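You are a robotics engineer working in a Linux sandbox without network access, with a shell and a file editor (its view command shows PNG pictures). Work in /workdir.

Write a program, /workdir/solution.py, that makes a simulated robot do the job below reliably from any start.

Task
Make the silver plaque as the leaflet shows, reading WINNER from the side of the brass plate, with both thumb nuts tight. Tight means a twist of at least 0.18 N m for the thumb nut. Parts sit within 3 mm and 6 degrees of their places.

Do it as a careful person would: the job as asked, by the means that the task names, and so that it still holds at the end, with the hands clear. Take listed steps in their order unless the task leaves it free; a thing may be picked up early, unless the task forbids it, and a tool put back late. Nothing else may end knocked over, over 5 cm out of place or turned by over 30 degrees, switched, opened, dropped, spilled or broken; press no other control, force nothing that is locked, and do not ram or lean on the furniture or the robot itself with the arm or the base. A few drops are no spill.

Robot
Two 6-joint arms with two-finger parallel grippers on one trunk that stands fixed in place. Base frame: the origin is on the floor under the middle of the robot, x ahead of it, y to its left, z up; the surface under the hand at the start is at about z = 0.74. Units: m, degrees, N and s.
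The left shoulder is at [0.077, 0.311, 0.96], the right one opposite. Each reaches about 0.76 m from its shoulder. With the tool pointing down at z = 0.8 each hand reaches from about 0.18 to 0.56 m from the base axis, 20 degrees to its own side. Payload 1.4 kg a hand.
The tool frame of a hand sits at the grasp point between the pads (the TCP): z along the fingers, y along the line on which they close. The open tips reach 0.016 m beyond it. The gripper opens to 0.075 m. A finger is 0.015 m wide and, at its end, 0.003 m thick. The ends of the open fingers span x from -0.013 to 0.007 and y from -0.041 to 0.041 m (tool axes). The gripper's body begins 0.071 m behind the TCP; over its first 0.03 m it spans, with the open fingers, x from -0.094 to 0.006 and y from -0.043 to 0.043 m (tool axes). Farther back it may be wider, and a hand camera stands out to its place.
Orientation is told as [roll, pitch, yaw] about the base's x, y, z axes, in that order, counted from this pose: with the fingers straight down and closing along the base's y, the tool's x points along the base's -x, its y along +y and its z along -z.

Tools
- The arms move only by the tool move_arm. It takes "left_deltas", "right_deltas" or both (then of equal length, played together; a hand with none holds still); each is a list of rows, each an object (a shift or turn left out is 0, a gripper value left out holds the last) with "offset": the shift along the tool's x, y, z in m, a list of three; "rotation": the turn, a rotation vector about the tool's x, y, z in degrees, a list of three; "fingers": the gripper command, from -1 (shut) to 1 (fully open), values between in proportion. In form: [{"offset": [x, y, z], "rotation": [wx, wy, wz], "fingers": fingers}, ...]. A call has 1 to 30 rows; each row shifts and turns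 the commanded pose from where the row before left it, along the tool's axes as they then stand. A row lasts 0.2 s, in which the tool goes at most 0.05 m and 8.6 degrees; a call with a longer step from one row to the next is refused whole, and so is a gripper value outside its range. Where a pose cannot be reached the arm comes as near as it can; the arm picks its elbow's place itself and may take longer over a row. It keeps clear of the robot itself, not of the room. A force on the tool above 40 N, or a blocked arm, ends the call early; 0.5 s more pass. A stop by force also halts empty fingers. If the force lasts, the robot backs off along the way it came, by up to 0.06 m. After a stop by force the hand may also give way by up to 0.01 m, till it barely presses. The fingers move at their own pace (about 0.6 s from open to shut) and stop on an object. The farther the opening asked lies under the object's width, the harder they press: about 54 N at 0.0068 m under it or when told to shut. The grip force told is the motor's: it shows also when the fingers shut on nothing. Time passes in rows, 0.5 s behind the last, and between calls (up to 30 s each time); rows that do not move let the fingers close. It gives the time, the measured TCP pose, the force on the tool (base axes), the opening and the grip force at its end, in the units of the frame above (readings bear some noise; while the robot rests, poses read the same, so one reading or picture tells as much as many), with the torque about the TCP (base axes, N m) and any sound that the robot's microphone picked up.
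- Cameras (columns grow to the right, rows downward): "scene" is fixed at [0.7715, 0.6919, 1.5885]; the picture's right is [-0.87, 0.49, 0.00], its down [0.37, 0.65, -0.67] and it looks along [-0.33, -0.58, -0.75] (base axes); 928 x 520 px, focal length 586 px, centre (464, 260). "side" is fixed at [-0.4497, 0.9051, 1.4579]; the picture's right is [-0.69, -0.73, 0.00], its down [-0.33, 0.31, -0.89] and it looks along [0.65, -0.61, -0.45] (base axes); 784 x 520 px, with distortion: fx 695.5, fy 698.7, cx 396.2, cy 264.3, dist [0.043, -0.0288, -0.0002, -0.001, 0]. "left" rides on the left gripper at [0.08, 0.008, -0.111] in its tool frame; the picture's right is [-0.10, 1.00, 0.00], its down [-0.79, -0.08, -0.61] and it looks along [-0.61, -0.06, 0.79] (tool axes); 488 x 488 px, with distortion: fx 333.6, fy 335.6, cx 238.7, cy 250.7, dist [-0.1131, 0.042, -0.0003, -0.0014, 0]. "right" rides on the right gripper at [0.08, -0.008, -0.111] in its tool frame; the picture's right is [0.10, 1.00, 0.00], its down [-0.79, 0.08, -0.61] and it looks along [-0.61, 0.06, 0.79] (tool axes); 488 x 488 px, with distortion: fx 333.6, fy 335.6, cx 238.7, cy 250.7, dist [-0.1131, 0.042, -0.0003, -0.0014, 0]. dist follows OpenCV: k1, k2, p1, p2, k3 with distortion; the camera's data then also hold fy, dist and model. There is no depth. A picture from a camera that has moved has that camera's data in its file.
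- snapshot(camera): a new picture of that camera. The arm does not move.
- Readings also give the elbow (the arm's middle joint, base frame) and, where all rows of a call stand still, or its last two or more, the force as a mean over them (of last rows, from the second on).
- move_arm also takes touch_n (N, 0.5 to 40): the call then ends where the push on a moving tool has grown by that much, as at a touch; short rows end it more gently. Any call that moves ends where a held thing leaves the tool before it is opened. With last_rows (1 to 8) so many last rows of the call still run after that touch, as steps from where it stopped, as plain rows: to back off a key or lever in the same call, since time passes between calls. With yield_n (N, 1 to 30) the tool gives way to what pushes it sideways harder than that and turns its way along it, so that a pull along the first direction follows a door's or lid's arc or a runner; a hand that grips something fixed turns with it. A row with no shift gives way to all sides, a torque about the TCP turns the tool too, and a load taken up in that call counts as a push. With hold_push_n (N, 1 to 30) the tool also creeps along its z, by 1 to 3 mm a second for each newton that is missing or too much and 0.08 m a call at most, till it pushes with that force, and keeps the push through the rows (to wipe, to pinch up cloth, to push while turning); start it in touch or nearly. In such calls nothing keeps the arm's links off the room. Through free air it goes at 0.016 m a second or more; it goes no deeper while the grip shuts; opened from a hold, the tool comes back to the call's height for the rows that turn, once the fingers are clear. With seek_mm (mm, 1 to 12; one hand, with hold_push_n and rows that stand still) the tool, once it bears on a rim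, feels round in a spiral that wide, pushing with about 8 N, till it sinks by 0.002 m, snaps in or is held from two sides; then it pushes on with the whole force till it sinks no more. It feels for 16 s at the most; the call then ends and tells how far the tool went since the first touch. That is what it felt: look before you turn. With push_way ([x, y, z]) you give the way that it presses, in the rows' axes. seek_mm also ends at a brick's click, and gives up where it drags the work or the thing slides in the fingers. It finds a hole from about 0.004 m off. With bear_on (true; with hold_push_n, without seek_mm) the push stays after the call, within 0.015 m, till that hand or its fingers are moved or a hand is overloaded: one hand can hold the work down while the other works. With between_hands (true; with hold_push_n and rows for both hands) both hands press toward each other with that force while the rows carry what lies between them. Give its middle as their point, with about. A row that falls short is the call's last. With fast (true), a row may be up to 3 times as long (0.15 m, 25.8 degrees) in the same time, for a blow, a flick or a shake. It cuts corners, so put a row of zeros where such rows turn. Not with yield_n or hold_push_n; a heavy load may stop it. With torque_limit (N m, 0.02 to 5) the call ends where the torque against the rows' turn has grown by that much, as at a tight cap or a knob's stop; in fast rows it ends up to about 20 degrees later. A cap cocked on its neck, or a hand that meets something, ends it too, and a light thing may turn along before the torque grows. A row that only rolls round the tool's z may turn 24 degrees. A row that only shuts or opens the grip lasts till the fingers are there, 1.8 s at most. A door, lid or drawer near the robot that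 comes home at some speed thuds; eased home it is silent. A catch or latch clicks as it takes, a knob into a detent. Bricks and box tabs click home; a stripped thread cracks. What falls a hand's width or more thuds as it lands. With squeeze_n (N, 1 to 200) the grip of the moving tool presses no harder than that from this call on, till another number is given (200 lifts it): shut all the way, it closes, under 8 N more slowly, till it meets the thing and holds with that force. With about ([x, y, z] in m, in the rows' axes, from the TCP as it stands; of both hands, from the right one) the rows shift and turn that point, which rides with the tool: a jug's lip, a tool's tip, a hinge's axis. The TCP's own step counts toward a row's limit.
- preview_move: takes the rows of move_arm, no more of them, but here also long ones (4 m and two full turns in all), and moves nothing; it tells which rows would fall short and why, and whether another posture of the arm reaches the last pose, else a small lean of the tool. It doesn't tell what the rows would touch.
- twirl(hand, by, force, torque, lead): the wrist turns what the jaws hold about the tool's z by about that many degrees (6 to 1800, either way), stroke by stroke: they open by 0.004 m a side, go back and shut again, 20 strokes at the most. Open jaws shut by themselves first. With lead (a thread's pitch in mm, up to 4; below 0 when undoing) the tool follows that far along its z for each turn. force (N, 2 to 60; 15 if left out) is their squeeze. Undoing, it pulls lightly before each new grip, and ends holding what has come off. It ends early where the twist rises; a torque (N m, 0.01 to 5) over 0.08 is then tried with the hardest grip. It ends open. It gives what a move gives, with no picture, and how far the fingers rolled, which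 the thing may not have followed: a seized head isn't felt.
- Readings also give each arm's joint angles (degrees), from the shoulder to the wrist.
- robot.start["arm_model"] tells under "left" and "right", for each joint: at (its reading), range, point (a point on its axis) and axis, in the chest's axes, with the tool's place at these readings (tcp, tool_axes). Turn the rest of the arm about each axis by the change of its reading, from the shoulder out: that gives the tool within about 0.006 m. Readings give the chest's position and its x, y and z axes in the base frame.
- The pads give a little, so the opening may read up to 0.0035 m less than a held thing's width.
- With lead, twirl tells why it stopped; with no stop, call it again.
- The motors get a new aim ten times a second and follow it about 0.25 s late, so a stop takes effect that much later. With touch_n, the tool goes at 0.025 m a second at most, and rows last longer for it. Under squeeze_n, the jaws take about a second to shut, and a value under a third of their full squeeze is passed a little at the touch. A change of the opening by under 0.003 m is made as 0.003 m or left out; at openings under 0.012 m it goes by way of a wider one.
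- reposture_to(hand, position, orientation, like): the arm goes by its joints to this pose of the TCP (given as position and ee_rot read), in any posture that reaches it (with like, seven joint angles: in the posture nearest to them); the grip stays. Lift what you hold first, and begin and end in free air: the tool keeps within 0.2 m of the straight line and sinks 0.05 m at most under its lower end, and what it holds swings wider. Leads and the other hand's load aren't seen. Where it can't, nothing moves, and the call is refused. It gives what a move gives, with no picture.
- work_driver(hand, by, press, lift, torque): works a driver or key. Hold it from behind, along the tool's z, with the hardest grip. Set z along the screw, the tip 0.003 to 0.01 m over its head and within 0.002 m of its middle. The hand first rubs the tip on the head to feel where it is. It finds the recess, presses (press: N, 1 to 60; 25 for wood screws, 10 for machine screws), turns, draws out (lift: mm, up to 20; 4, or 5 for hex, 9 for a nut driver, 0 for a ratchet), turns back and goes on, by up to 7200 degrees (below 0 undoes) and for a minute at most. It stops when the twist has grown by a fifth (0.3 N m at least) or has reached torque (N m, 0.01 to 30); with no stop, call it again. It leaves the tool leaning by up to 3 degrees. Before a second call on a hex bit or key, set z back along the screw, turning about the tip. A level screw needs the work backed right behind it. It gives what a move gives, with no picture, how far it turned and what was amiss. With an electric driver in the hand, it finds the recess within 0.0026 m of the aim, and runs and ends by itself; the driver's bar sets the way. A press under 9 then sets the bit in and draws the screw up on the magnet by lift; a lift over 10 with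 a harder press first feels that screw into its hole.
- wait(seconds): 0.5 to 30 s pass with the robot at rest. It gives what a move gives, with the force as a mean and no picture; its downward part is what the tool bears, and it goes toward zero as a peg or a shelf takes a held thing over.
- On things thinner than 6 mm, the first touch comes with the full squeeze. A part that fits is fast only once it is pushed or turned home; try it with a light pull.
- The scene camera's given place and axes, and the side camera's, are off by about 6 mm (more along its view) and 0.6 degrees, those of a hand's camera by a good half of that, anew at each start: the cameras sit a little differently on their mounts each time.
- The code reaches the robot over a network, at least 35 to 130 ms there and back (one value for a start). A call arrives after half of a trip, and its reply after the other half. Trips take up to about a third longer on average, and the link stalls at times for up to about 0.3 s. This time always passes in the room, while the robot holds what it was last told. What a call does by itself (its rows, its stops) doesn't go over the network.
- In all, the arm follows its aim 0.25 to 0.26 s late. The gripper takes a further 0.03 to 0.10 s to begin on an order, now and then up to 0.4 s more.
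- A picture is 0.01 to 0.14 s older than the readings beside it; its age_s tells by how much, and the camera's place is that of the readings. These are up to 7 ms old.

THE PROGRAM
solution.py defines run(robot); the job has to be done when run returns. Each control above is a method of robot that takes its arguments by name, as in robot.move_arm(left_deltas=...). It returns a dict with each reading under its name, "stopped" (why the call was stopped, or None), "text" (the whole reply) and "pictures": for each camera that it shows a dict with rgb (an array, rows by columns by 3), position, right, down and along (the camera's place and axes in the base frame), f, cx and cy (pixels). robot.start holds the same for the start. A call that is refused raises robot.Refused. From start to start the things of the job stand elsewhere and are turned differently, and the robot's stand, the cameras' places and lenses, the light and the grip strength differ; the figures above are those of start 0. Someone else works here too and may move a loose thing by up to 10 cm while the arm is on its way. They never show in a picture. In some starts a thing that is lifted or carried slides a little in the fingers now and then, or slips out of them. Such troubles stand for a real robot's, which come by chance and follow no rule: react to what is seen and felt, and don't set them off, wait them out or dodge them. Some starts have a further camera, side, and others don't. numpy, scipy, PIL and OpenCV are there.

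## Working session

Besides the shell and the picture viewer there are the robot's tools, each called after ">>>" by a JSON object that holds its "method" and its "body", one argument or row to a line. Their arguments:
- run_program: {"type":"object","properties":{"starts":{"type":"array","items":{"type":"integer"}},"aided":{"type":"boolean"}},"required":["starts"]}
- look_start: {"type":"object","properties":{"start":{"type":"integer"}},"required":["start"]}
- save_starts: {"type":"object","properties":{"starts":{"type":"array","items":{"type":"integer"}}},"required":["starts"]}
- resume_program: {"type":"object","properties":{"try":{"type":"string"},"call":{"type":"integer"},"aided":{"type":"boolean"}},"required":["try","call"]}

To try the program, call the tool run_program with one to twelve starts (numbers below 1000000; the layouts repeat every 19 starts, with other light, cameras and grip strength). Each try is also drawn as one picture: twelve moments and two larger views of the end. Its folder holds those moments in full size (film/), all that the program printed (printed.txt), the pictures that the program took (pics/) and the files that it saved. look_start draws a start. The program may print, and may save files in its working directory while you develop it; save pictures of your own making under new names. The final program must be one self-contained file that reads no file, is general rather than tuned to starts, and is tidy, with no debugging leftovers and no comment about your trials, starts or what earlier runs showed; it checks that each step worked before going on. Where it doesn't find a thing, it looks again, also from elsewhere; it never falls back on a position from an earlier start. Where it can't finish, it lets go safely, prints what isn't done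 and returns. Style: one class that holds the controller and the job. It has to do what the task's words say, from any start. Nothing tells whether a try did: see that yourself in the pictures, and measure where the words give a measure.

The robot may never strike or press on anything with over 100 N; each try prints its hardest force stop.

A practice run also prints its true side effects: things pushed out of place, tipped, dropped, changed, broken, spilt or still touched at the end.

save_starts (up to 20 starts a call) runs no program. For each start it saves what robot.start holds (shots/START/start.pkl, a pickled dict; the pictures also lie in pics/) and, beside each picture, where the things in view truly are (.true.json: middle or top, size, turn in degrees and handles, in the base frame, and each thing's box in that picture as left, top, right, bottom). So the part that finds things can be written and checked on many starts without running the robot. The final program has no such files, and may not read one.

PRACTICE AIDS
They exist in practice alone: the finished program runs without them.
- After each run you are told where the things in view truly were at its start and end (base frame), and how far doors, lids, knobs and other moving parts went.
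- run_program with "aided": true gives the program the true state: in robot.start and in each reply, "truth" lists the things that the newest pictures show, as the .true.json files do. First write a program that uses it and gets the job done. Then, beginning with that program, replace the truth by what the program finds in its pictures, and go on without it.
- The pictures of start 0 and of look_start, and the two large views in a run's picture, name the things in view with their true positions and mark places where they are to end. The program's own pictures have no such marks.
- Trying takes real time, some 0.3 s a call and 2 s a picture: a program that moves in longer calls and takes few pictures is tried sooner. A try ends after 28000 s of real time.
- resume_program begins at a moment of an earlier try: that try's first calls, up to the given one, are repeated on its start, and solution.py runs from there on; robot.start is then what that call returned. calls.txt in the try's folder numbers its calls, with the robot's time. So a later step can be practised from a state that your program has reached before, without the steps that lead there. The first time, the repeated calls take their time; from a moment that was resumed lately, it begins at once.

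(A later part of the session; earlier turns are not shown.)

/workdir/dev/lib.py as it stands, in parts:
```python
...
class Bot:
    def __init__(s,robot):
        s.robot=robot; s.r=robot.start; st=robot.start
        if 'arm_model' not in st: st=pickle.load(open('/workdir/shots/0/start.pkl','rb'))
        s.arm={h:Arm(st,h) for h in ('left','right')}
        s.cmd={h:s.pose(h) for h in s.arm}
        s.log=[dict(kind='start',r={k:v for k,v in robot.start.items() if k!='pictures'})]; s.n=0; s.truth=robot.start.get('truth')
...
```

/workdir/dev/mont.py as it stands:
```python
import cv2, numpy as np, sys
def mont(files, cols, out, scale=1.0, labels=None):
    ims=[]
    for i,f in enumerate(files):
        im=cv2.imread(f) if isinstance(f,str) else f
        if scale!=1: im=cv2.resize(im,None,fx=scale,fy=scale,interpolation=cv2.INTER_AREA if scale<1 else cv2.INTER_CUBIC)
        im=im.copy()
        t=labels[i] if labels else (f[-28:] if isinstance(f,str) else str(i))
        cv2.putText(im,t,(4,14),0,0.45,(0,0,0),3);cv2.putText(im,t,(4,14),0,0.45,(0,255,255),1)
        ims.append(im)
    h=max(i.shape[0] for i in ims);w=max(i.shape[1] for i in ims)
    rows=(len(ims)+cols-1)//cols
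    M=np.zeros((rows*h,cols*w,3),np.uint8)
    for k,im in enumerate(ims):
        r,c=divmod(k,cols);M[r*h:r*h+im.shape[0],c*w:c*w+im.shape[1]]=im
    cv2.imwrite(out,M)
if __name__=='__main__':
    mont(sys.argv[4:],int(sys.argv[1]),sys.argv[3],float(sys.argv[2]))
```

```bash
cd /workdir; ls -la --time-style=full-iso runs runs/00[45]_start[025]; for d in runs/00[45]_start[025]; do echo $d; ls -l --time-style=full-iso $d/pics | tail -2; cat $d/printed.txt | cut -c1-150; done; ps aux | head -20
```

```text
runs:
total 36
drwxr-xr-x 9 agent agent 4096 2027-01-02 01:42:36.330413377 +0000 .
drwxr-xr-x 8 agent agent 4096 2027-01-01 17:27:50.441161276 +0000 ..
drwxr-xr-x 4 agent agent 4096 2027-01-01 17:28:15.041162313 +0000 002_start0
drwxr-xr-x 4 agent agent 4096 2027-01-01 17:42:50.569199242 +0000 003_start0
drwxr-xr-x 4 agent agent 4096 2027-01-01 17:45:34.097206139 +0000 004_start0
drwxr-xr-x 4 agent agent 4096 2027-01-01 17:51:31.601221218 +0000 004_start10
drwxr-xr-x 4 agent agent 4096 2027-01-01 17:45:37.661206289 +0000 004_start5
drwxr-xr-x 4 agent agent 4096 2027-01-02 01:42:36.586413388 +0000 005_start2
drwxr-xr-x 4 agent agent 4096 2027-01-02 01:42:36.746413394 +0000 005_start5

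runs/004_start0:
total 32
drwxr-xr-x 4 agent agent  4096 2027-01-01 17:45:34.097206139 +0000 .
drwxr-xr-x 9 agent agent  4096 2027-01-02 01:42:36.330413377 +0000 ..
drwxr-xr-x 2 agent agent 12288 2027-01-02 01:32:14.070387131 +0000 .link
drwxr-xr-x 2 agent agent  4096 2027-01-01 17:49:32.507781172 +0000 pics
-rw-r--r-- 1 agent agent   315 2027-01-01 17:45:37.685451244 +0000 printed.txt
-rw-r--r-- 1 agent agent  1674 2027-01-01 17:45:33.782109222 +0000 solution.py

runs/004_start5:
total 24
drwxr-xr-x 4 agent agent 4096 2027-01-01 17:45:37.661206289 +0000 .
drwxr-xr-x 9 agent agent 4096 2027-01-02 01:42:36.330413377 +0000 ..
drwxr-xr-x 2 agent agent 4096 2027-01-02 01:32:17.630387281 +0000 .link
drwxr-xr-x 2 agent agent 4096 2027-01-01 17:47:10.008490768 +0000 pics
-rw-r--r-- 1 agent agent  311 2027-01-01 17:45:41.372880581 +0000 printed.txt
-rw-r--r-- 1 agent agent 1674 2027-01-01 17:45:37.353442506 +0000 solution.py

runs/005_start2:
total 24
drwxr-xr-x 4 agent agent 4096 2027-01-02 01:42:36.586413388 +0000 .
drwxr-xr-x 9 agent agent 4096 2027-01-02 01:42:36.330413377 +0000 ..
drwxr-xr-x 2 agent agent 4096 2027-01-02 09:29:16.551594379 +0000 .link
drwxr-xr-x 2 agent agent 4096 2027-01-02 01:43:31.381735005 +0000 pics
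-rw-r--r-- 1 agent agent  318 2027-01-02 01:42:40.962413572 +0000 printed.txt
-rw-r--r-- 1 agent agent 1674 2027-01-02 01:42:36.183015484 +0000 solution.py

runs/005_start5:
total 24
drwxr-xr-x 4 agent agent 4096 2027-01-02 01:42:36.746413394 +0000 .
drwxr-xr-x 9 agent agent 4096 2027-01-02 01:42:36.330413377 +0000 ..
drwxr-xr-x 2 agent agent 4096 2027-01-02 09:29:16.715594386 +0000 .link
drwxr-xr-x 2 agent agent 4096 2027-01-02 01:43:49.006416442 +0000 pics
-rw-r--r-- 1 agent agent  315 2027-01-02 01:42:39.726413520 +0000 printed.txt
-rw-r--r-- 1 agent agent 1674 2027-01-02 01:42:36.335828373 +0000 solution.py
runs/004_start0
-rw-r--r-- 1 agent agent    282 1970-01-01 00:00:00.000000000 +0000 192_right.json
-rw-r--r-- 1 agent agent 316623 1970-01-01 00:00:00.000000000 +0000 192_right.png
1 left [0.28 0.48 0.95] [ 0.  0. 30.] -> [0.277, 0.4756, 0.9506] [0.0, 0.6, 29.3] [-1.8, -1.5, -2.2] 0.0751 None dq [ 0.41 -0.59  0.57  0.62  0.1  -0.
2 right [ 0.28 -0.48  0.95] [  0.   0. -30.] -> [0.2795, -0.4771, 0.9489] [0.2, 0.0, -30.1] [0.0, 1.0, 0.0] 0.0751 None dq [ 0.29 -0.44  0.83 -0.39 -0
runs/004_start5
-rw-r--r-- 1 agent agent    276 1970-01-01 00:00:00.000000000 +0000 073_left.json
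-rw-r--r-- 1 agent agent 302619 1970-01-01 00:00:00.000000000 +0000 073_left.png
1 left [0.28 0.48 0.95] [ 0.  0. 30.] -> [0.2799, 0.4819, 0.953] [0.5, -0.5, 29.3] [1.0, 1.3, 2.7] 0.075 None dq [ 0.04 -0.37 -0.34  0.1   0.4  -0.76]
2 right [ 0.28 -0.48  0.95] [  0.   0. -30.] -> [0.277, -0.4758, 0.95] [-0.2, 0.3, -30.1] [-3.3, 2.7, -1.5] 0.075 None dq [ 0.36 -0.78  1.08  0.09  0.
runs/005_start2
-rw-r--r-- 1 agent agent    277 1970-01-01 00:00:00.000000000 +0000 057_left.json
-rw-r--r-- 1 agent agent 337491 1970-01-01 00:00:00.000000000 +0000 057_left.png
1 left [0.28 0.48 0.95] [ 0.  0. 30.] -> [0.2772, 0.478, 0.9496] [0.3, 0.3, 29.9] [-1.7, -2.7, -1.8] 0.0749 None dq [ 0.15 -0.47  0.75  0.03  0.4   0.
2 right [ 0.28 -0.48  0.95] [  0.   0. -30.] -> [0.2784, -0.4766, 0.9509] [-0.1, 0.1, -29.8] [-1.8, 1.5, -1.1] 0.0749 None dq [ 0.34 -0.68  0.64  0.14
runs/005_start5
-rw-r--r-- 1 agent agent    277 1970-01-01 00:00:00.000000000 +0000 073_left.json
-rw-r--r-- 1 agent agent 303012 1970-01-01 00:00:00.000000000 +0000 073_left.png
1 left [0.28 0.48 0.95] [ 0.  0. 30.] -> [0.2795, 0.4826, 0.9526] [0.5, -0.5, 29.2] [0.0, 0.5, 2.6] 0.075 None dq [-0.16 -0.27 -0.34  0.1   0.4  -0.86
2 right [ 0.28 -0.48  0.95] [  0.   0. -30.] -> [0.2775, -0.4758, 0.9495] [-0.3, 0.3, -30.3] [-2.4, 2.3, -0.5] 0.075 None dq [ 0.46 -0.78  1.08 -0.11 
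USER       PID %CPU %MEM    VSZ   RSS TTY      STAT START   TIME COMMAND
root         1  0.2  0.3  64692 12924 ?        S<Ll Jan01   2:35 /process_api --firecracker-init --addr 0.0.0.0:2024 --max-ws-buffer-size 32768 --block-local-connections --log-vsock-port 5002 --control-vsock-port 5001 --listen-vsock-port 2024 --tcp-readiness-only --auth-required
root         2  0.0  0.0      0     0 ?        S    Jan01   0:00 [kthreadd]
root         3  0.0  0.0      0     0 ?        S    Jan01   0:00 [pool_workqueue_release]
root         4  0.0  0.0      0     0 ?        I<   Jan01   0:00 [kworker/R-rcu_gp]
root         5  0.0  0.0      0     0 ?        I<   Jan01   0:00 [kworker/R-sync_wq]
root         6  0.0  0.0      0     0 ?        I<   Jan01   0:00 [kworker/R-kvfree_rcu_reclaim]
root         7  0.0  0.0      0     0 ?        I<   Jan01   0:00 [kworker/R-slub_flushwq]
root         8  0.0  0.0      0     0 ?        I<   Jan01   0:00 [kworker/R-netns]
root        10  0.0  0.0      0     0 ?        I<   Jan01   0:00 [kworker/0:0H-kblockd]
root        12  0.0  0.0      0     0 ?        I    Jan01   0:00 [kworker/u8:0-events_unbound]
root        13  0.0  0.0      0     0 ?        I<   Jan01   0:00 [kworker/R-mm_percpu_wq]
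root        14  0.0  0.0      0     0 ?        S    Jan01   0:00 [ksoftirqd/0]
root        15  0.0  0.0      0     0 ?        I    Jan01   0:03 [rcu_preempt]
root        16  0.0  0.0      0     0 ?        S    Jan01   0:00 [rcu_exp_par_gp_kthread_worker/0]
root        17  0.0  0.0      0     0 ?        S    Jan01   0:00 [rcu_exp_gp_kthread_worker]
root        18  0.0  0.0      0     0 ?        S    Jan01   0:00 [migration/0]
root        19  0.0  0.0      0     0 ?        I<   Jan01   0:00 [kworker/R-vmap_drain]
root        20  0.0  0.0      0     0 ?        I<   Jan01   0:00 [kworker/R-vmap_drain_helpers]
root        21  0.0  0.0      0     0 ?        S    Jan01   0:00 [cpuhp/0]
```

```bash
cd /workdir; python3 - <<'E'
s=open('dev/lib.py').read()
s=s.replace("    def __init__(s,robot):\n","    def __init__(s,robot,limit=600):\n        import faulthandler; faulthandler.dump_traceback_later(limit,exit=True,file=open('watchdog.txt','w'))\n")
open('dev/lib.py','w').write(s)
E
cat > solution.py <<'E'
def run(robot):
    print("nothing is done yet")
E
cat > dev/vis.py <<'E'
import numpy as np, cv2, json, glob, pickle
from kin import *
def project(pic,X):
    z=np.maximum(X[:,2],1e-3);x=X[:,0]/z;y=X[:,1]/z
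    k1,k2,p1,p2,_=pic.get('dist',np.zeros(5));r2=np.minimum(x*x+y*y,2.0);g=1+k1*r2+k2*r2*r2
    return np.c_[pic['f']*(x*g+2*p1*x*y+p2*(r2+2*x*x))+pic['cx'],pic.get('fy',pic['f'])*(y*g+p1*(r2+2*y*y)+2*p2*x*y)+pic['cy']]
def campose(pic):
    R=np.array([pic['right'],pic['down'],pic['along']]).T;u,_,v=np.linalg.svd(R);return np.array(pic['position']),u@v
def loadpic(f):
    p=json.load(open(f[:-4]+'.json'));p['rgb']=cv2.imread(f)[:,:,::-1].copy();return p
def ortho(pic,t,R,z,x0,x1,y0,y1,res):
    xs=np.arange(x1,x0,-res);ys=np.arange(y1,y0,-res)
    X,Y=np.meshgrid(xs,ys,indexing='ij');P=np.c_[X.ravel(),Y.ravel(),np.full(X.size,z)]
    uv=project(pic,(P-t)@R).astype(np.float32).reshape(*X.shape,2)
    return cv2.remap(pic['rgb'],uv[...,0],uv[...,1],cv2.INTER_CUBIC)
E
cd dev; python3 - <<'E'
from vis import *
from mont import mont
L=pickle.load(open('../runs/004_start10/log.pkl','rb'))
S=[l for l in L if 'pic' in l]
mont([l['pic']['rgb'][:,:,::-1] for l in S[:72:3]],6,'../tmp/a.png',0.55)
o=[]
for s,yc,xc in ((12,.115,.622),(8,.015,.672),(18,-.035,.572)):
    p=loadpic(f'../shots/{s}/pics/000_scene.png');t,R=campose(p)
    o.append(ortho(p,t,R,0.769,xc-.27,xc+.08,yc-.22,yc+.22,0.001)[:,:,::-1])
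mont(o,3,'../tmp/b.png')
E
```

```text
(no output)
```

View /workdir/tmp/a.png

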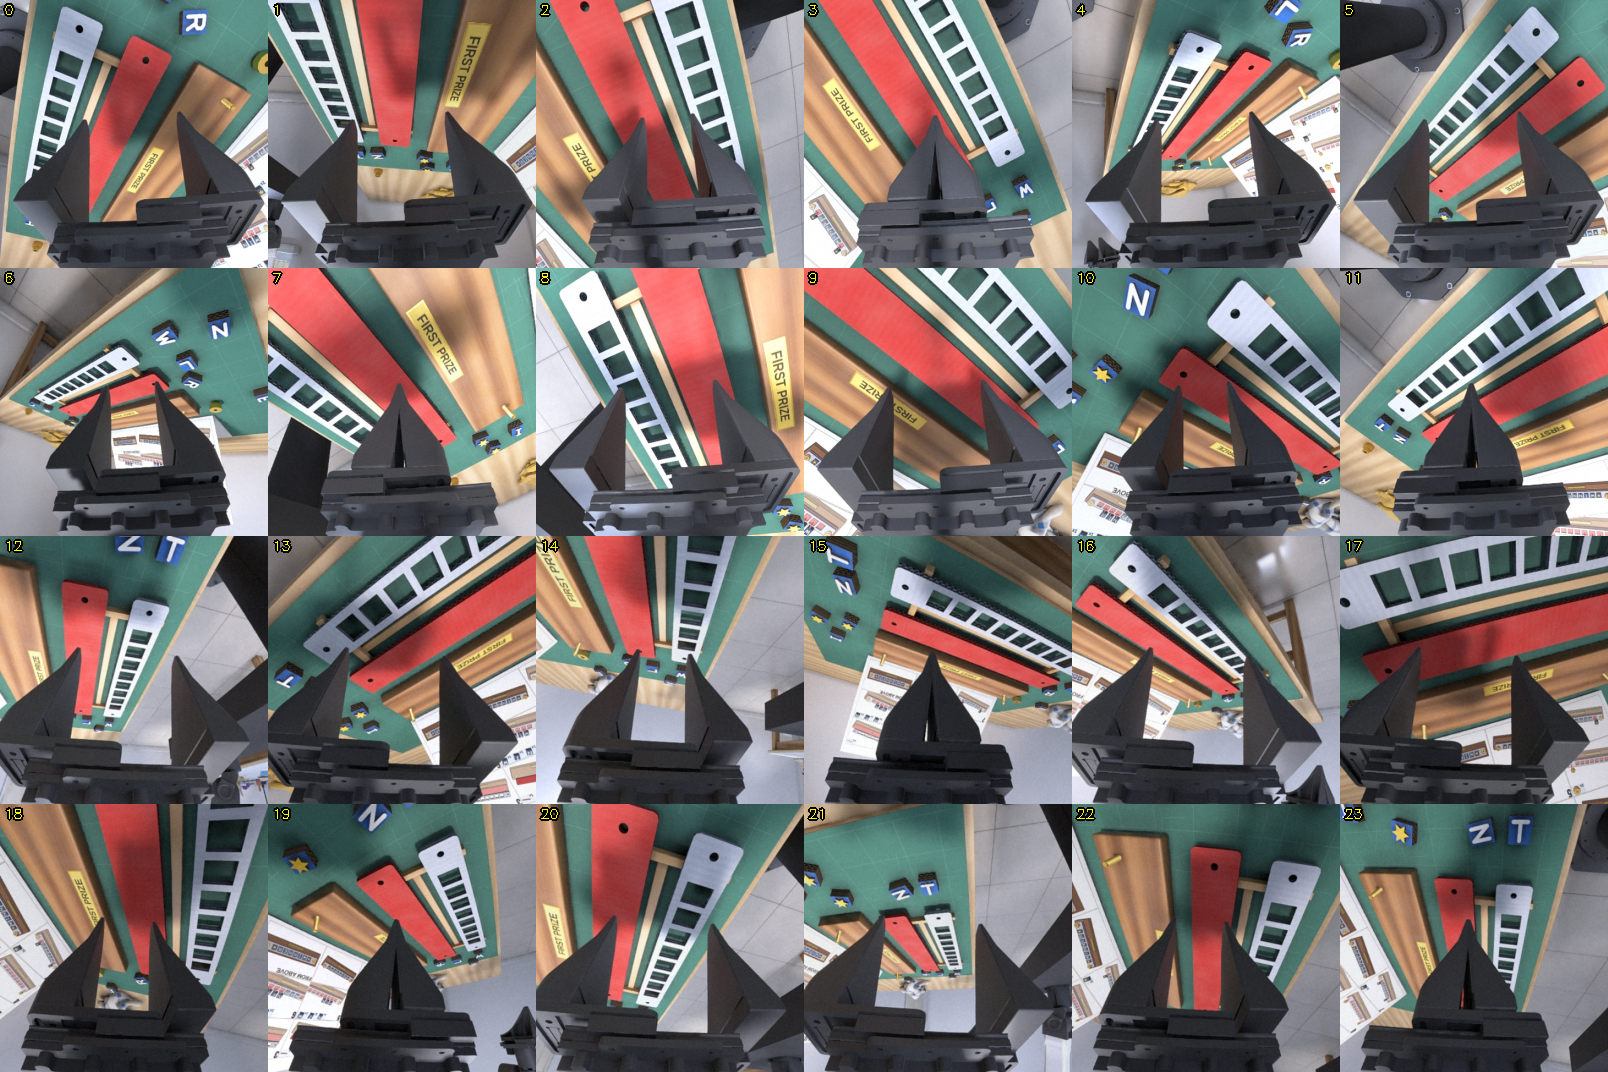

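View /workdir/tmp/b.png

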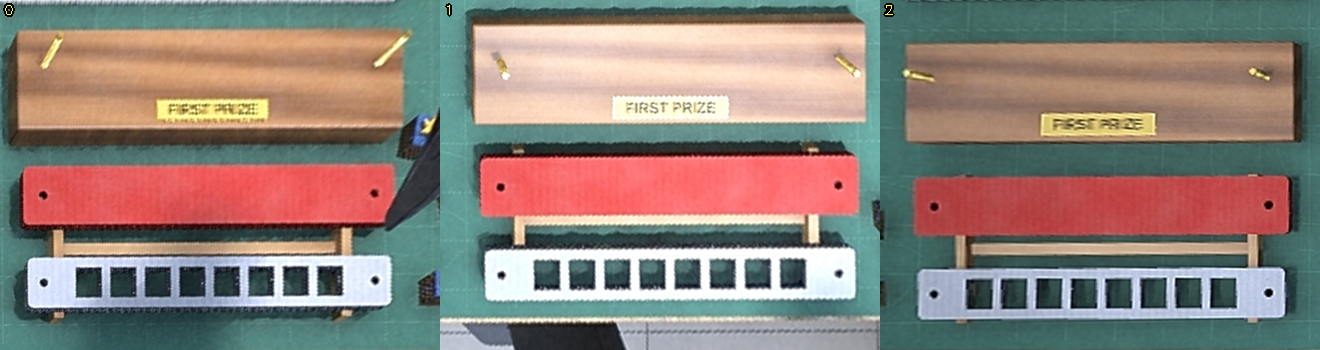

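```bash
cd /workdir/dev; cat > edge.py <<'E'
from vis import *
def box(w,h,cx=0,cy=0,r=0):
    if not r: return np.array([[-w,-h],[w,-h],[w,h],[-w,h]])/2+[cx,cy]
    o=[]
    for k,(sx,sy) in enumerate(((1,-1),(1,1),(-1,1),(-1,-1))):
        for a in np.radians(np.linspace(-90,0,4)+90*k): o.append([sx*(w/2-r)+r*np.cos(a),sy*(h/2-r)+r*np.sin(a)])
    return np.array(o)+[cx,cy]
def circle(r,cx=0,cy=0,n=16): a=np.arange(n)*2*np.pi/n; return np.c_[r*np.cos(a)+cx,r*np.sin(a)+cy]
def samples(poly,z,step,hole=False,margin=1.0):
    P=[];N=[]
    for a,b in zip(poly,np.roll(poly,-1,0)):
        L=np.linalg.norm(b-a);t=(b-a)/L;n=max(1,int((L-2*margin)/step)+1)
        for s in (np.linspace(margin+(L-2*margin)/n/2,L-margin-(L-2*margin)/n/2,n) if L>2*margin else [L/2]):
            P.append([*(a+t*s),z]);N.append([t[1],-t[0],0])
    return np.array(P)/1000,np.array(N)*(-1 if hole else 1)
def feats(rgb):
    r,g,b=np.moveaxis(rgb.astype(np.float32),2,0)
    return dict(red=np.maximum(r-np.maximum(g,b)*1.0,0),grey=np.minimum(np.minimum(r,g),b),blue=np.maximum(b-(r+g)/2,0),yel=np.maximum(np.minimum(r,g)-b,0),lum=(r+g+b)/3)
def grab(im,uv):
    return cv2.remap(im,uv[...,0].astype(np.float32),uv[...,1].astype(np.float32),cv2.INTER_LINEAR,borderMode=cv2.BORDER_REPLICATE)
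def search(pic,F,X,Nn,rad,ok):
    """X, Nn in camera frame"""
    uv=project(pic,X);T=np.cross(Nn[1],Nn[0]);t=project(pic,X+1e-4*T)-uv;t/=np.linalg.norm(t,axis=1)[:,None]+1e-12
    n=np.c_[t[:,1],-t[:,0]];n*=np.sign(((project(pic,X+1e-4*Nn[0])-uv)*n).sum(1))[:,None]
    s=np.arange(-rad-3,rad+3.01,0.5)
    pts=uv[:,None]+n[:,None]*s[None,:,None]
    pr=sum(grab(F,pts+t[:,None]*k) for k in (-1,0,1))/3
    ins=(pr[:,:-12]+pr[:,1:-11]+pr[:,2:-10])/3;out=(pr[:,12:]+pr[:,11:-1]+pr[:,10:-2])/3
    g=pr[:,5:-7]-pr[:,7:-5];ss=s[6:-6]
    sc=g*np.clip((ins-out)/(ins+5),0,1)*np.exp(-(ss/rad)**2*0.7)
    k=sc.argmax(1);i=np.arange(len(k))
    w=np.stack([np.maximum(pr[i,k+6+d-1]-pr[i,k+6+d+1],0) for d in range(-4,5)],1)**2
    off=ss[k]+(w*np.arange(-4,5)*0.5).sum(1)/(w.sum(1)+1e-9)
    H,W=F.shape;m=uv+n*off[:,None]
    good=(g[i,k]>5)&((ins-out)[i,k]>0.4*ins[i,k])&(ins[i,k]>25)&(X[:,2]>0.03)&(m>4).all(1)&(m<[W-5,H-5]).all(1)&(grab(ok,m[None])[0]>0.99)&(np.abs(X[:,:2]/X[:,2:]).max(1)<1.0)
    return m,n,good
def jac(pic,X,n):
    z=X[:,2];a=pic['f']*np.c_[n/z[:,None],-(n*X[:,:2]).sum(1)/z**2]
    return a
def gripmask(rgb):
    im=cv2.GaussianBlur(rgb,(0,0),1.2).astype(int);mx=im.max(2);mn=im.min(2)
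    m=((mx-mn<0.22*mx+6)&(mx<125)).astype(np.uint8);m[:185]=0
    m=cv2.morphologyEx(m,cv2.MORPH_OPEN,np.ones((7,7),np.uint8));m[410:]=1
    _,lab=cv2.connectedComponents(m);m=(lab==lab[450,240]).astype(np.uint8)
    return 1-cv2.dilate(m,np.ones((9,9),np.uint8)).astype(np.float32)
G=dict(hx=167,hr=4.6,ww=27,wh=31,pitch=35)
def strips(G=G):
    o=[]
    o.append(('red','b_out',*samples(box(376,58,r=5),0,6)))
    o.append(('grey','w_out',*samples(box(368,50,r=5),0,6)))
    for s in (-1,1):
        o.append(('red',f'b_hole{s}',*samples(circle(G['hr']/np.cos(np.pi/16),s*G['hx']),0,6,True)))
        o.append(('grey',f'w_hole{s}',*samples(circle(G['hr']/np.cos(np.pi/16),s*G['hx']),0,6,True)))
    for k in range(8): o.append(('grey',f'w_win{k}',*samples(box(G['ww'],G['wh'],(k-3.5)*G['pitch']),0,6,True,2)))
    return o
def world(x,y):
    o=[]
    for f,name,P,N in strips():
        c=np.array([x-(0.088 if name[0]=='w' else 0),y,0.769]);R=rz(-90)
        o.append((f,name,P@R.T+c,N@R.T))
    return o
def fitcam(pic,M,t,R,coarse=True):
    F=feats(pic['rgb']);ok=gripmask(pic['rgb']);t0=t.copy()
    grp={}
    for f in ('red','grey'):
        sel=[m for m in M if m[0]==f];grp[f]=(np.vstack([m[2] for m in sel]),np.vstack([m[3] for m in sel]),np.concatenate([[m[1]]*len(m[2]) for m in sel]))
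    if coarse:
        r,g,b=np.moveaxis(cv2.GaussianBlur(pic['rgb'],(0,0),1).astype(np.float32),2,0)
        C=dict(red=((r>1.7*g)&(r>1.6*b)&(r>60)),grey=(b>=g)&(r>0.7*b)&(b>r)&(r>85))
        C={k:cv2.GaussianBlur(v.astype(np.float32),(0,0),2) for k,v in C.items()}
        best=(-1e9,)
        sh=np.array([(a,b) for a in range(-48,49,3) for b in range(-48,49,3)],float)
        for roll in (-6,-3,0,3,6):
            Rr=R@rz(roll);sc=0
            for f,(P,N,_) in grp.items():
                X=(P-t)@Rr;v=(X[:,2]>0.03)&(np.abs(X[:,:2]/X[:,2:]).max(1)<0.9)
                if v.sum()<2: continue
                a=project(pic,(P[v]-N[v]*0.003-t)@Rr)[None]+sh[:,None];b=project(pic,(P[v]+N[v]*0.004-t)@Rr)[None]+sh[:,None]
                sc=sc+((grab(C[f],a)-grab(C[f],b))*grab(ok,b)).sum(1)
            sc=sc*np.exp(-(sh**2).sum(1)/2/90**2)
            if np.max(sc)>best[0]: best=(np.max(sc),Rr,sh[np.argmax(sc)])
        R=best[1]@rv([best[2][1]/360,-best[2][0]/360,0])
    for rad in (10,10,7,5,3,2,2):
        obs=[]
        for f,(P,N,nm) in grp.items():
            m,n,g=search(pic,F[f],(P-t)@R,(N@R,np.tile(R[2],(len(N),1))),rad,ok)
            obs.append((P[g],N[g],nm[g],m[g],n[g]))
        P,N,nm,m,n=[np.concatenate(x) for x in zip(*obs)]
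        if len(P)<30: return None
        for it in range(4):
            X=(P-t)@R;e=((project(pic,X)-m)*n).sum(1);a=jac(pic,X,n)
            J=np.c_[-a,np.cross(a,X)];w=1/(1+(e/(0.25*rad))**2)
            H=(J.T*w)@J/0.3**2+np.diag([1/0.02**2]*3+[1/0.1**2]*3)
            d=-np.linalg.solve(H,(J.T*w)@e/0.3**2)
            t=t+R@d[:3];R=R@rv(d[3:])
    return dict(t=t,R=R,P=P,N=N,nm=nm,m=m,n=n,e=e,H=H,w=w)
if __name__=='__main__':
    from mont import mont
    L=pickle.load(open('../runs/004_start10/log.pkl','rb'))
    S=[l for l in L if 'pic' in l and l['cam']!='scene'];M=world(0.458,0.165);out=[];ims=[]
    for l in S:
        p=l['pic'];t,R=campose(p);r=fitcam(p,M,t,R);out.append(r)
        im=p['rgb'][:,:,::-1].copy()
        if r:
            for u,w in zip(r['m'],r['w']): cv2.circle(im,tuple(np.round(u).astype(int)),2,(0,255,0) if w>.5 else (255,0,255),-1)
        ims.append(im)
    print([(k,len(r['e']),round(float(np.median(abs(r['e']))),2),round(float((abs(r['e'])<1).mean()),2)) if r else None for k,r in enumerate(out)])
    mont(ims[1::6],4,'../tmp/a.png',0.75)
    pickle.dump(out,open('../tmp/fit10.pkl','wb'))
E
time timeout 300 python3 edge.py
```

```text
[(0, 302, 0.17, 0.96), (1, 356, 0.26, 0.98), (2, 238, 0.17, 0.97), (3, 277, 0.2, 0.99), (4, 360, 0.26, 0.97), (5, 384, 0.21, 0.96), (6, 222, 0.18, 0.97), (7, 346, 0.14, 0.96), (8, 334, 0.23, 0.97), (9, 293, 0.21, 0.98), (10, 481, 0.24, 0.97), (11, 310, 0.2, 0.96), (12, 316, 0.2, 0.97), (13, 216, 0.24, 0.97), (14, 268, 0.25, 0.93), (15, 367, 0.26, 0.95), (16, 388, 0.23, 0.95), (17, 320, 0.19, 0.97), (18, 368, 0.19, 0.98), (19, 257, 0.26, 0.98), (20, 219, 0.2, 0.99), (21, 221, 0.23, 1.0), (22, 220, 0.21, 0.95), (23, 237, 0.16, 0.97), (24, 294, 0.2, 0.97), (25, 303, 0.27, 0.97), (26, 284, 0.25, 0.99), (27, 253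, 0.27, 0.98), (28, 293, 0.14, 0.98), (29, 296, 0.23, 0.97), (30, 319, 0.26, 0.96), (31, 345, 0.23, 0.96), (32, 421, 0.24, 0.96), (33, 350, 0.23, 0.99), (34, 249, 0.14, 0.97), (35, 322, 0.2, 0.96), (36, 428, 0.26, 0.98), (37, 343, 0.28, 0.97), (38, 301, 0.25, 0.98), (39, 305, 0.27, 0.96), (40, 311, 0.28, 1.0), (41, 420, 0.29, 0.97), (42, 276, 0.3, 0.99), (43, 281, 0.27, 0.97), (44, 349, 0.27, 0.99), (45, 395, 0.27, 0.97), (46, 452, 0.28, 0.97), (47, 382, 0.3, 0.97), (48, 332, 0.2, 0.96), (49, 377, 0.29, 0.97), (50, 208, 0.25, 0.91), (51, 294, 0.27, 0.96), (52, 418, 0.29, 0.99), (53, 260, 0.27, 0.97), (54, 300, 0.27, 1.0), (55, 199, 0.26, 0.97), (56, 311, 0.22, 0.99), (57, 459, 0.27, 0.97), (58, 441, 0.25, 0.97), (59, 402, 0.28, 0.97), (60, 416, 0.28, 0.96), (61, 454, 0.22, 0.99), (62, 418, 0.25, 0.97), (63, 450, 0.3, 0.98), (64, 342, 0.23, 0.99), (65, 242, 0.19, 0.95), (66, 241, 0.24, 0.95), (67, 183, 0.27, 0.97), (68, 372, 0.28, 0.98), (69, 227, 0.24, 0.95), (70, 173, 0.18, 0.94), (71, 423, 0.29, 0.97)]
real	0m12.520s
user	0m11.830s
sys	0m1.399s
```

View /workdir/tmp/a.png

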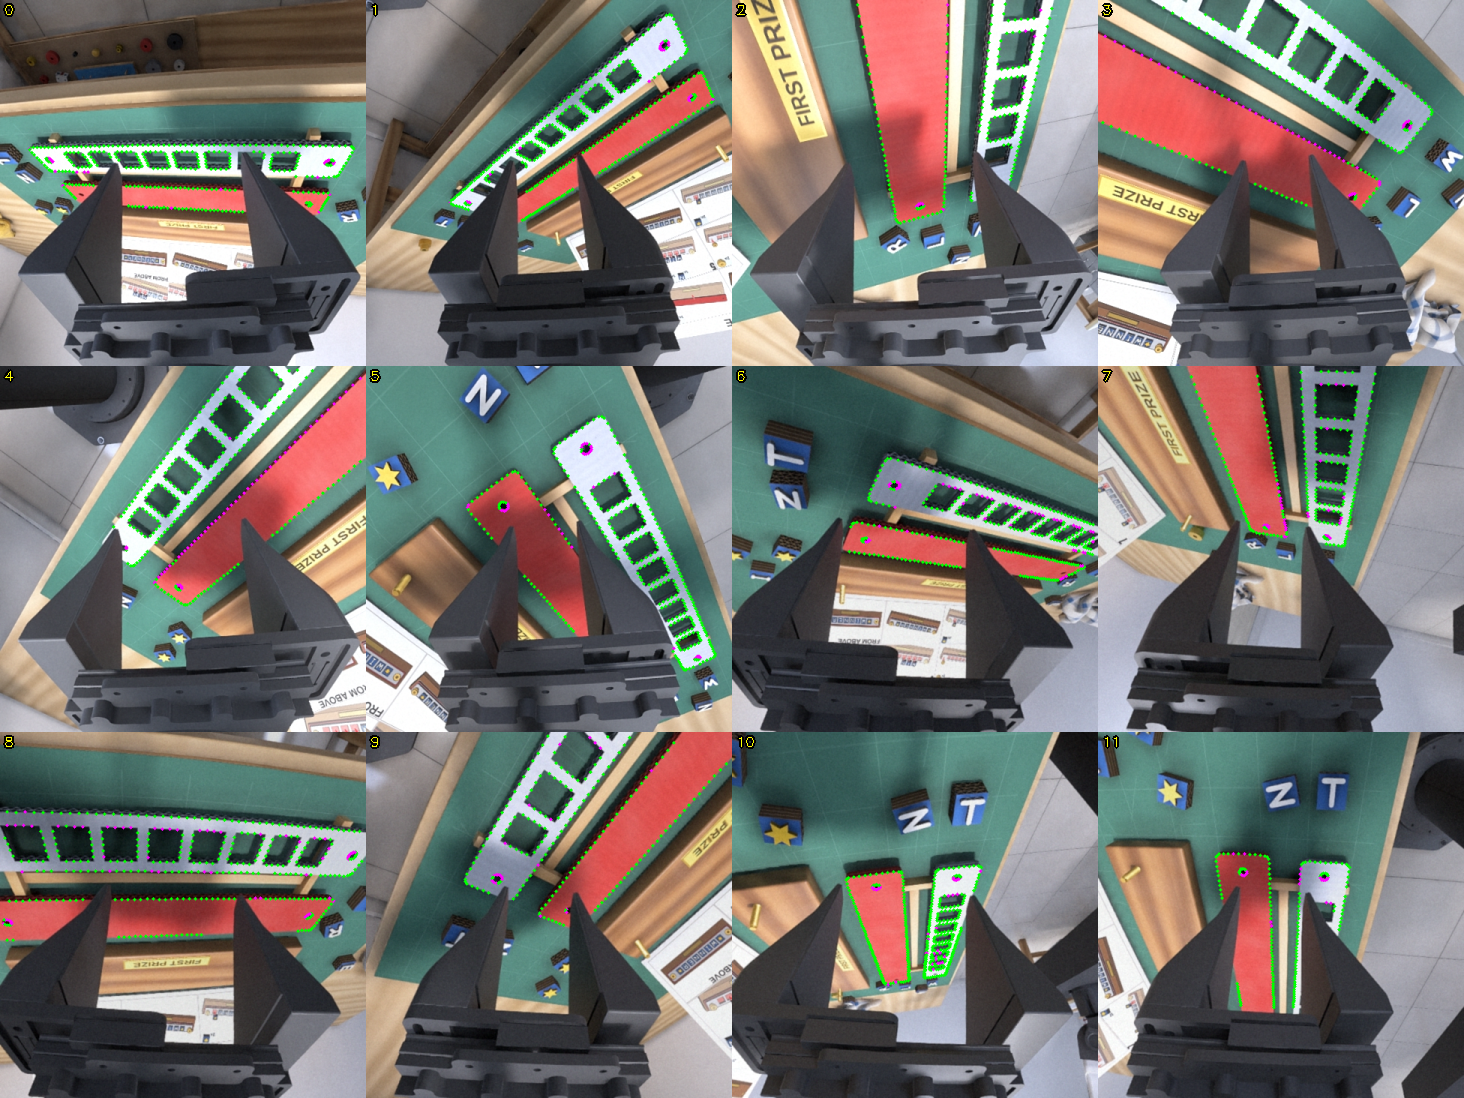

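```bash
cd /workdir/dev; cat > geo.py <<'E'
from edge import *
np.set_printoptions(precision=3,suppress=True,linewidth=170)
L=pickle.load(open('../runs/004_start10/log.pkl','rb'))
S=[l for l in L if 'pic' in l and l['cam']!='scene'];out=pickle.load(open('../tmp/fit10.pkl','rb'))
names=['hx','hr_b','hr_w','ww','wh','pitch','bias_red','bias_grey','gap','bias_red_side','hole_cy']
for cam in ('left','right'):
  A=np.zeros((11,11));B=np.zeros(11)
  for l,r in zip(S,out):
    if l['cam']!=cam: continue
    p=l['pic'];R=r['R'];X=(r['P']-r['t'])@R;a=jac(p,X,r['n']);J=np.c_[-a,np.cross(a,X)];aw=a@R.T/1000
    nm=r['nm'];sw=lambda s:np.char.startswith(nm,s);N=r['N'];an=(aw*N).sum(1);y=r['P'][:,1]-0.165
    hole=sw('b_hole')|sw('w_hole');k=np.round(y/0.035-0.5)+0.5
    side=((r['t']-r['P'])*N).sum(1)>0.02
    K=np.c_[hole*aw[:,1]*np.sign(y),-an*sw('b_hole'),-an*sw('w_hole'),-an*sw('w_win')*abs(N[:,1])/2,-an*sw('w_win')*abs(N[:,0])/2,sw('w_win')*aw[:,1]*k,sw('b')*1.,sw('w')*1.,sw('b')*aw[:,0],sw('b_out')*side,hole*aw[:,0]]
    w=1/(1+(r['e']/1.0)**2);Jw=J.T*w;Q=K-J@np.linalg.solve(Jw@J,Jw@K);e=r['e']-J@np.linalg.solve(Jw@J,Jw@r['e'])
    A+=(Q.T*w)@Q;B+=(Q.T*w)@e
  print(cam,dict(zip(names,np.round(-np.linalg.solve(A,B),3).tolist())))
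E
timeout 100 python3 geo.py
```

```text
left {'hx': 1.037, 'hr_b': -0.495, 'hr_w': -0.179, 'ww': 0.011, 'wh': 0.013, 'pitch': 0.016, 'bias_red': -0.0, 'bias_grey': 0.244, 'gap': -0.003, 'bias_red_side': 0.384, 'hole_cy': 0.035}
right {'hx': 0.97, 'hr_b': -0.514, 'hr_w': -0.202, 'ww': -0.031, 'wh': -0.013, 'pitch': 0.019, 'bias_red': -0.028, 'bias_grey': 0.302, 'gap': 0.049, 'bias_red_side': 0.474, 'hole_cy': 0.038}
```

```bash
cd /workdir/dev; python3 - <<'E'
s=open('edge.py').read()
s=s.replace("G=dict(hx=167,hr=4.6,","G=dict(hx=168,hr=4.35,")
s=s.replace("obs.append((P[g],","m=m-n*(0.27 if f=='grey' else 0.42*(((t-P)*N).sum(1)>0.02)[:,None])\n            obs.append((P[g],")
open('edge.py','w').write(s)
E
cat > fitall.py <<'E'
from edge import *
import sys
D={}
st=pickle.load(open('../shots/0/start.pkl','rb'))
L=pickle.load(open('../runs/004_start10/log.pkl','rb'))
for h in ('left','right'):
    a=Arm(L[0]['r'],h);o=[];prev=None
    for i,l in enumerate(L):
        if l.get('cam')==h:
            p=l['pic'];t,R=campose(p);r=fitcam(p,world(0.458,0.165),t,R);s=l['state']
            o.append(dict(t0=t,R0=R,t=r['t'],R=r['R'],H=r['H'],q=np.array(s[h+'_joint angles'])[IDX],p=np.array(s[h+'_position']),Rt=rpy(s[h+'_ee_rot']),qcmd=L[i-2]['qcmd'],f=s[h+'_contact_force'],tq=s[h+'_torque'],w=s[h+'_gripper_width']))
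    D[10,h]=o
for run,s,x,y in (('004_start0',0,.458,.065),('004_start5',5,.508,.015),('005_start2',2,.458,.015)):
    st=pickle.load(open(f'../shots/{s}/start.pkl','rb'))
    for h in ('left','right'):
        a=Arm(st,h);p0=st['pictures'][h];t,R=campose(p0);Rt=rpy(st[h+'_ee_rot']);Rm=Rt.T@R;tm=Rt.T@(t-st[h+'_position']);o=[]
        for f in sorted(glob.glob(f'../runs/{run}/pics/*_{h}.png'))[1:]:
            p=loadpic(f);t,R=campose(p);r=fitcam(p,world(x,y),t,R)
            if r is None or np.median(abs(r['e']))>0.4: print('bad',f);continue
            Rt=R@Rm.T;pp=t-Rt@tm;q,e=a.ik(pp,Rt)
            if e>1e-3: print('ik',f);continue
            o.append(dict(t0=t,R0=R,t=r['t'],R=r['R'],H=r['H'],q=q,p=pp,Rt=Rt))
        if o: D[s,h]=o
pickle.dump(D,open('../tmp/D.pkl','wb'));print({k:len(v) for k,v in D.items()})
E
timeout 300 python3 fitall.py
cat > err.py <<'E'
from edge import *
np.set_printoptions(precision=2,suppress=True,linewidth=170)
D=pickle.load(open('../tmp/D.pkl','rb'))
st=pickle.load(open('../shots/0/start.pkl','rb'))
for (s,h),o in D.items():
    a=Arm(st,h);print('==',s,h,len(o),'mount',o[0]['Rt'].T@(o[0]['t0']-o[0]['p'])*1000,'fkerr',np.abs([a.fk(d['q'])[0]-d['p'] for d in o]).max()*1000)
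    if s==10:
        for k,d in enumerate(o[:36]):
            Rm=d['Rt'].T@d['R0'];tm=d['Rt'].T@(d['t0']-d['p']);Rt=d['R']@Rm.T;p=d['t']-Rt@tm
            q0,_=a.ik(d['p'],d['Rt'],d['q']);q,e=a.ik(p,Rt,d['q'])
            if h=='left' or k<12: print(np.round(d['q']),(p-d['p'])*1000,q-q0,d['q']-d['qcmd'])
E
timeout 100 python3 err.py
```

```text
{(10, 'left'): 36, (10, 'right'): 36, (0, 'left'): 36, (0, 'right'): 17, (5, 'left'): 19, (2, 'left'): 15}
== 10 left 36 mount [  80.25    7.88 -110.82] fkerr 0.7011455180814252
[  9.  33.  82.  64.  97. -53.] [-3.61  3.49  2.13] [-1.22  1.   -2.26  2.9  -1.58  1.84] [ 0.12 -0.77  0.41  0.64 -0.45  0.55]
[ 19. -17. 146.  27.  87.  14.] [-4.05  3.92  0.39] [-2.35  0.66 -0.81  2.34 -2.2   0.62] [-0.48  0.8  -0.72  0.53  0.37 -0.67]
[14. 29. 84. 67. 99. 90.] [ 0.71 -1.28  2.98] [-0.63  1.22 -2.39  2.69 -1.85  2.08] [ 0.19 -0.48  0.29 -0.29 -0.54 -0.46]
[ 14.  40.  74.  63.  70. -72.] [-2.05  7.17  2.13] [-1.39  1.55 -2.91  3.59 -1.23  1.43] [ 0.16 -0.45  0.19  0.11  0.7   0.43]
[ 19.   8. 117.  47.  78.  69.] [-0.08  3.41  3.86] [-1.52  0.63 -1.18  2.45 -1.71  1.39] [-0.19  0.8  -0.7   0.59 -0.32 -0.37]
[ 40.  40.  74.  62. 106.  64.] [-0.85  5.28 -0.12] [-1.26  0.59 -0.96  2.12 -1.78  1.76] [-0.19 -0.44  0.07 -0.04 -0.68  0.23]
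[15. 40. 85. 62. 77. 87.] [3.33 2.47 4.83] [-1.02  1.06 -2.34  2.85 -1.44  1.75] [ 0.04  1.12 -0.83  0.36  0.59 -0.56]
[ 22. -19. 137.  40.  92. -21.] [-5.21  4.32 -1.28] [-2.26  0.42 -0.49  1.91 -2.15  0.81] [-0.45  0.34 -0.49  0.51 -0.41  0.37]
[ 20.   8. 118.  40. 106.  49.] [-3.52 -0.17  0.03] [-0.95  0.48 -0.86  2.02 -1.99  1.7 ] [-0.07 -0.51  0.67 -0.48 -0.8  -0.36]
[ 1. 36. 83. 69. 76. 62.] [ 3.23 -0.25  6.86] [-0.72  0.98 -2.41  2.67 -1.6   1.97] [ 0.24 -0.72  0.7  -0.58  0.33 -0.53]
[ -2.  37.  73.  76.  79. -33.] [-0.8   0.39  5.36] [-0.91  1.43 -3.03  3.1  -1.45  1.87] [ 0.31 -0.5   0.46 -0.49 -0.35  0.59]
[25. 38. 77. 61. 78. 26.] [-1.23  5.86  3.85] [-1.38  0.78 -1.58  2.94 -1.43  1.48] [-0.13  0.16 -0.22  0.25  0.19 -0.26]
[-14. -10. 135.  34.  68. -71.] [-3.38 -0.25 -0.77] [-1.3   1.24 -1.27  2.06 -1.82  1.46] [ 0.13  0.89 -0.82  0.61  0.4   0.11]
[ 8. 53. 58. 83. 96. 96.] [4.81 0.83 2.86] [-0.79  2.59 -5.05  3.88 -1.56  2.3 ] [-0.43 -0.47  0.18 -0.38 -0.58 -0.59]
[ 35.  47.  59.  82.  82. -18.] [0.33 7.4  3.24] [-1.51  1.23 -2.24  2.94 -0.98  1.6 ] [-0.13  0.88  0.02 -0.16  0.5   0.27]
[ 11.  28.  88.  73.  85. -37.] [-1.14  2.06  3.92] [-1.26  1.2  -2.24  2.59 -1.38  1.68] [ 0.21  1.68 -1.23  0.49 -0.35  0.41]
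[29. 53. 60. 82. 99. 12.] [0.04 3.71 3.34] [-1.37  1.17 -2.45  2.74 -1.49  1.84] [-0.38 -0.36  0.03 -0.48 -0.69 -0.81]
[  6.   8. 113.  47.  96.   7.] [-4.03 -1.58  1.67] [-0.84  0.61 -1.21  2.37 -1.69  1.95] [-0.03  1.04 -0.7   0.39  0.38  0.13]
[-38.   8. 112.  62.  64. -76.] [ 0.86 -2.59  3.1 ] [-0.6   1.2  -1.66  1.86 -1.74  2.08] [ 0.37  0.11  0.3  -0.43  0.68  0.6 ]
[12. 48. 69. 74. 96. 46.] [1.83 0.46 4.54] [-1.07  1.52 -3.29  3.26 -1.83  2.03] [-0.1  -0.67  0.41 -0.28 -0.57 -0.44]
[ 25.  22. 102.  55.  76.  17.] [ -1.63 -29.89   4.2 ] [ 3.39  3.3  -5.05  2.47 -1.26  6.48] [-0.25  0.55 -0.18  0.08  0.22  0.14]
[  18.   29.   95.   45.   87. -104.] [-2.36  6.98 -0.97] [-1.42  0.95 -1.9   2.87 -1.75  1.41] [ 0.16 -0.54  0.42  0.21 -0.68  0.61]
[ 20.  33.  92.  66.  97. -64.] [-0.68  6.02  2.59] [-1.67  1.14 -2.35  2.72 -1.38  1.46] [-0.31 -0.75  0.77 -0.84 -0.53 -0.55]
[-14.   4. 130.  39.  72. -75.] [-2.94  0.17  1.9 ] [-1.18  1.06 -1.71  2.55 -1.5   1.57] [ 0.23  0.69 -0.29  0.24  0.59  0.51]
[ 23.  35.  91.  60. 100. -87.] [-0.45  7.    1.42] [-1.54  0.96 -2.14  2.52 -1.36  1.56] [ 0.08 -0.35  0.3  -0.31 -0.49  0.6 ]
[ 31.  39.  71.  76.  86. -19.] [-0.55  6.38  3.32] [-1.47  0.96 -1.87  2.63 -1.06  1.58] [-0.2  -0.83  1.02 -0.55  0.32 -0.67]
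[ 18.  20. 113.  43.  92.  68.] [-1.4   0.22  3.27] [-0.97  0.59 -1.33  2.48 -1.82  1.7 ] [ 0.18  0.96 -0.23 -0.04 -0.56 -0.49]
[10. 41. 78. 62. 84. 52.] [1.04 0.39 4.96] [-0.84  1.24 -2.7   3.15 -1.6   1.95] [ 0.02 -0.71  1.   -0.86  0.21  0.35]
[-12.  40.  68.  78.  83. -93.] [-0.08  1.6   2.14] [-0.82  2.14 -4.02  3.26 -1.5   2.02] [ 0.12  0.77  0.27 -0.15  0.21  0.37]
[51. 33. 77. 70. 96. 72.] [ 0.38  6.41 -0.02] [-1.34  0.43 -0.39  1.88 -1.51  1.67] [-0.24  1.03 -0.37  0.07 -0.49 -0.43]
[38. 44. 74. 56. 97. 78.] [-0.82  5.01  0.66] [-1.09  0.73 -1.35  2.59 -1.72  1.62] [ 0.18 -1.16  1.14  0.05 -0.02 -0.59]
[31. 49. 63. 70. 83. 90.] [2.28 3.68 2.96] [-1.02  1.28 -2.56  3.02 -1.41  1.71] [ 0.12 -1.1   1.3  -0.95  0.4  -0.73]
[21. 27. 92. 66. 99. -6.] [-3.09  1.47  2.4 ] [-1.12  0.67 -1.38  2.23 -1.6   1.74] [ 0.17  0.8  -0.14  0.27 -0.54  0.65]
[ 18.  26.  96.  58.  81. -20.] [-3.55  3.95  3.36] [-1.31  0.6  -1.22  2.5  -1.32  1.43] [ 0.2   0.51 -0.17  0.25  0.42  0.54]
[ 29.  42.  67.  82.  89. -63.] [0.01 7.49 2.71] [-1.59  1.34 -2.6   2.81 -1.18  1.65] [-0.18 -0.79  0.86 -0.51 -0.57  0.21]
[ 26.  16. 104.  52.  88. 100.] [-0.29  3.02  2.02] [-1.06  0.69 -1.29  2.39 -1.61  1.6 ] [ 0.06  0.51  0.02  0.13  0.2  -0.58]
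== 10 right 36 mount [  80.68   -8.1  -110.81] fkerr 0.7340141208359574
[ 35.  38.  71.  67.  73. -61.] [-2.14  3.67  0.84] [ 1.59 -2.12  3.2  -3.3   2.7   0.91] [ 0.22 -0.92  0.97 -0.12  0.12  0.83]
[ 44.  23. 110.  26.  92.  26.] [0.26 8.15 1.53] [ 2.04 -0.49  0.73 -2.24  3.18  0.96] [-0.24  1.05 -0.55  0.23 -0.39 -0.52]
[ 58.  35.  74.  64. 106. 110.] [0.99 9.74 1.  ] [ 1.84  0.39 -0.37 -1.53  3.55  1.04] [-0.23 -0.72  0.77 -0.44 -0.52 -0.39]
[47. 40. 76. 52. 95. 87.] [0.11 9.92 0.71] [ 2.01 -0.27  0.44 -2.2   3.6   0.88] [ 0.27 -1.11 -0.03  0.09  0.29  0.77]
[ 44.  49.  56.  60.  78. -23.] [-4.35  8.16  0.28] [ 1.95 -1.75  3.16 -3.47  3.01  0.86] [ 0.25 -0.64  0.33 -0.15  0.28  0.55]
[ 43.  27.  91.  53.  87. -23.] [-4.    8.23  0.6 ] [ 2.4  -1.27  1.88 -2.68  2.84  1.3 ] [ 0.16  0.92 -0.29  0.08 -0.39 -0.15]
[ 52.  48.  60.  44.  77. -32.] [-3.22  6.21  0.49] [ 1.67 -1.08  2.26 -2.93  3.41  0.54] [-0.28 -1.18  1.08  0.31  0.37  0.3 ]
[ 56.  51.  54.  47.  90. -24.] [-4.23  7.52  0.83] [ 1.73 -0.75  1.92 -2.77  3.28  0.47] [-0.31 -0.68  0.27 -0.22 -0.59 -0.26]
[ 27.  21.  95.  52.  72. -79.] [-3.13  3.62  2.57] [ 1.83 -2.09  2.58 -2.67  2.76  0.79] [ 0.43  0.46  0.21 -0.66  0.55  0.7 ]
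[ 59.  26.  96.  41. 114.  36.] [-1.27 10.18  2.27] [ 2.02  0.38 -0.33 -1.33  3.2   1.05] [-0.38 -0.58  0.46  0.23 -0.97 -0.41]
[42. 29. 98. 30. 86. -2.] [-3.07  8.87  1.85] [ 2.29 -0.98  1.54 -2.72  3.33  0.98] [ 0.03 -0.55 -0.32  0.2   0.12  0.38]
[ 40.  20.  98.  40.  90. -34.] [-4.32  7.66  3.2 ] [ 2.3  -1.2   1.57 -2.13  2.94  1.05] [ 0.22  0.96  0.   -0.83 -0.5   0.46]
== 0 left 36 mount [  80.26    8.01 -111.03] fkerr 0.009979251347380647
== 0 right 17 mount [  80.42   -8.1  -110.89] fkerr 0.005674495526186707
== 5 left 19 mount [  80.26    7.63 -110.8 ] fkerr 0.3498658300848112
== 2 left 15 mount [  80.63    7.78 -110.93] fkerr 0.24092042441375972
```

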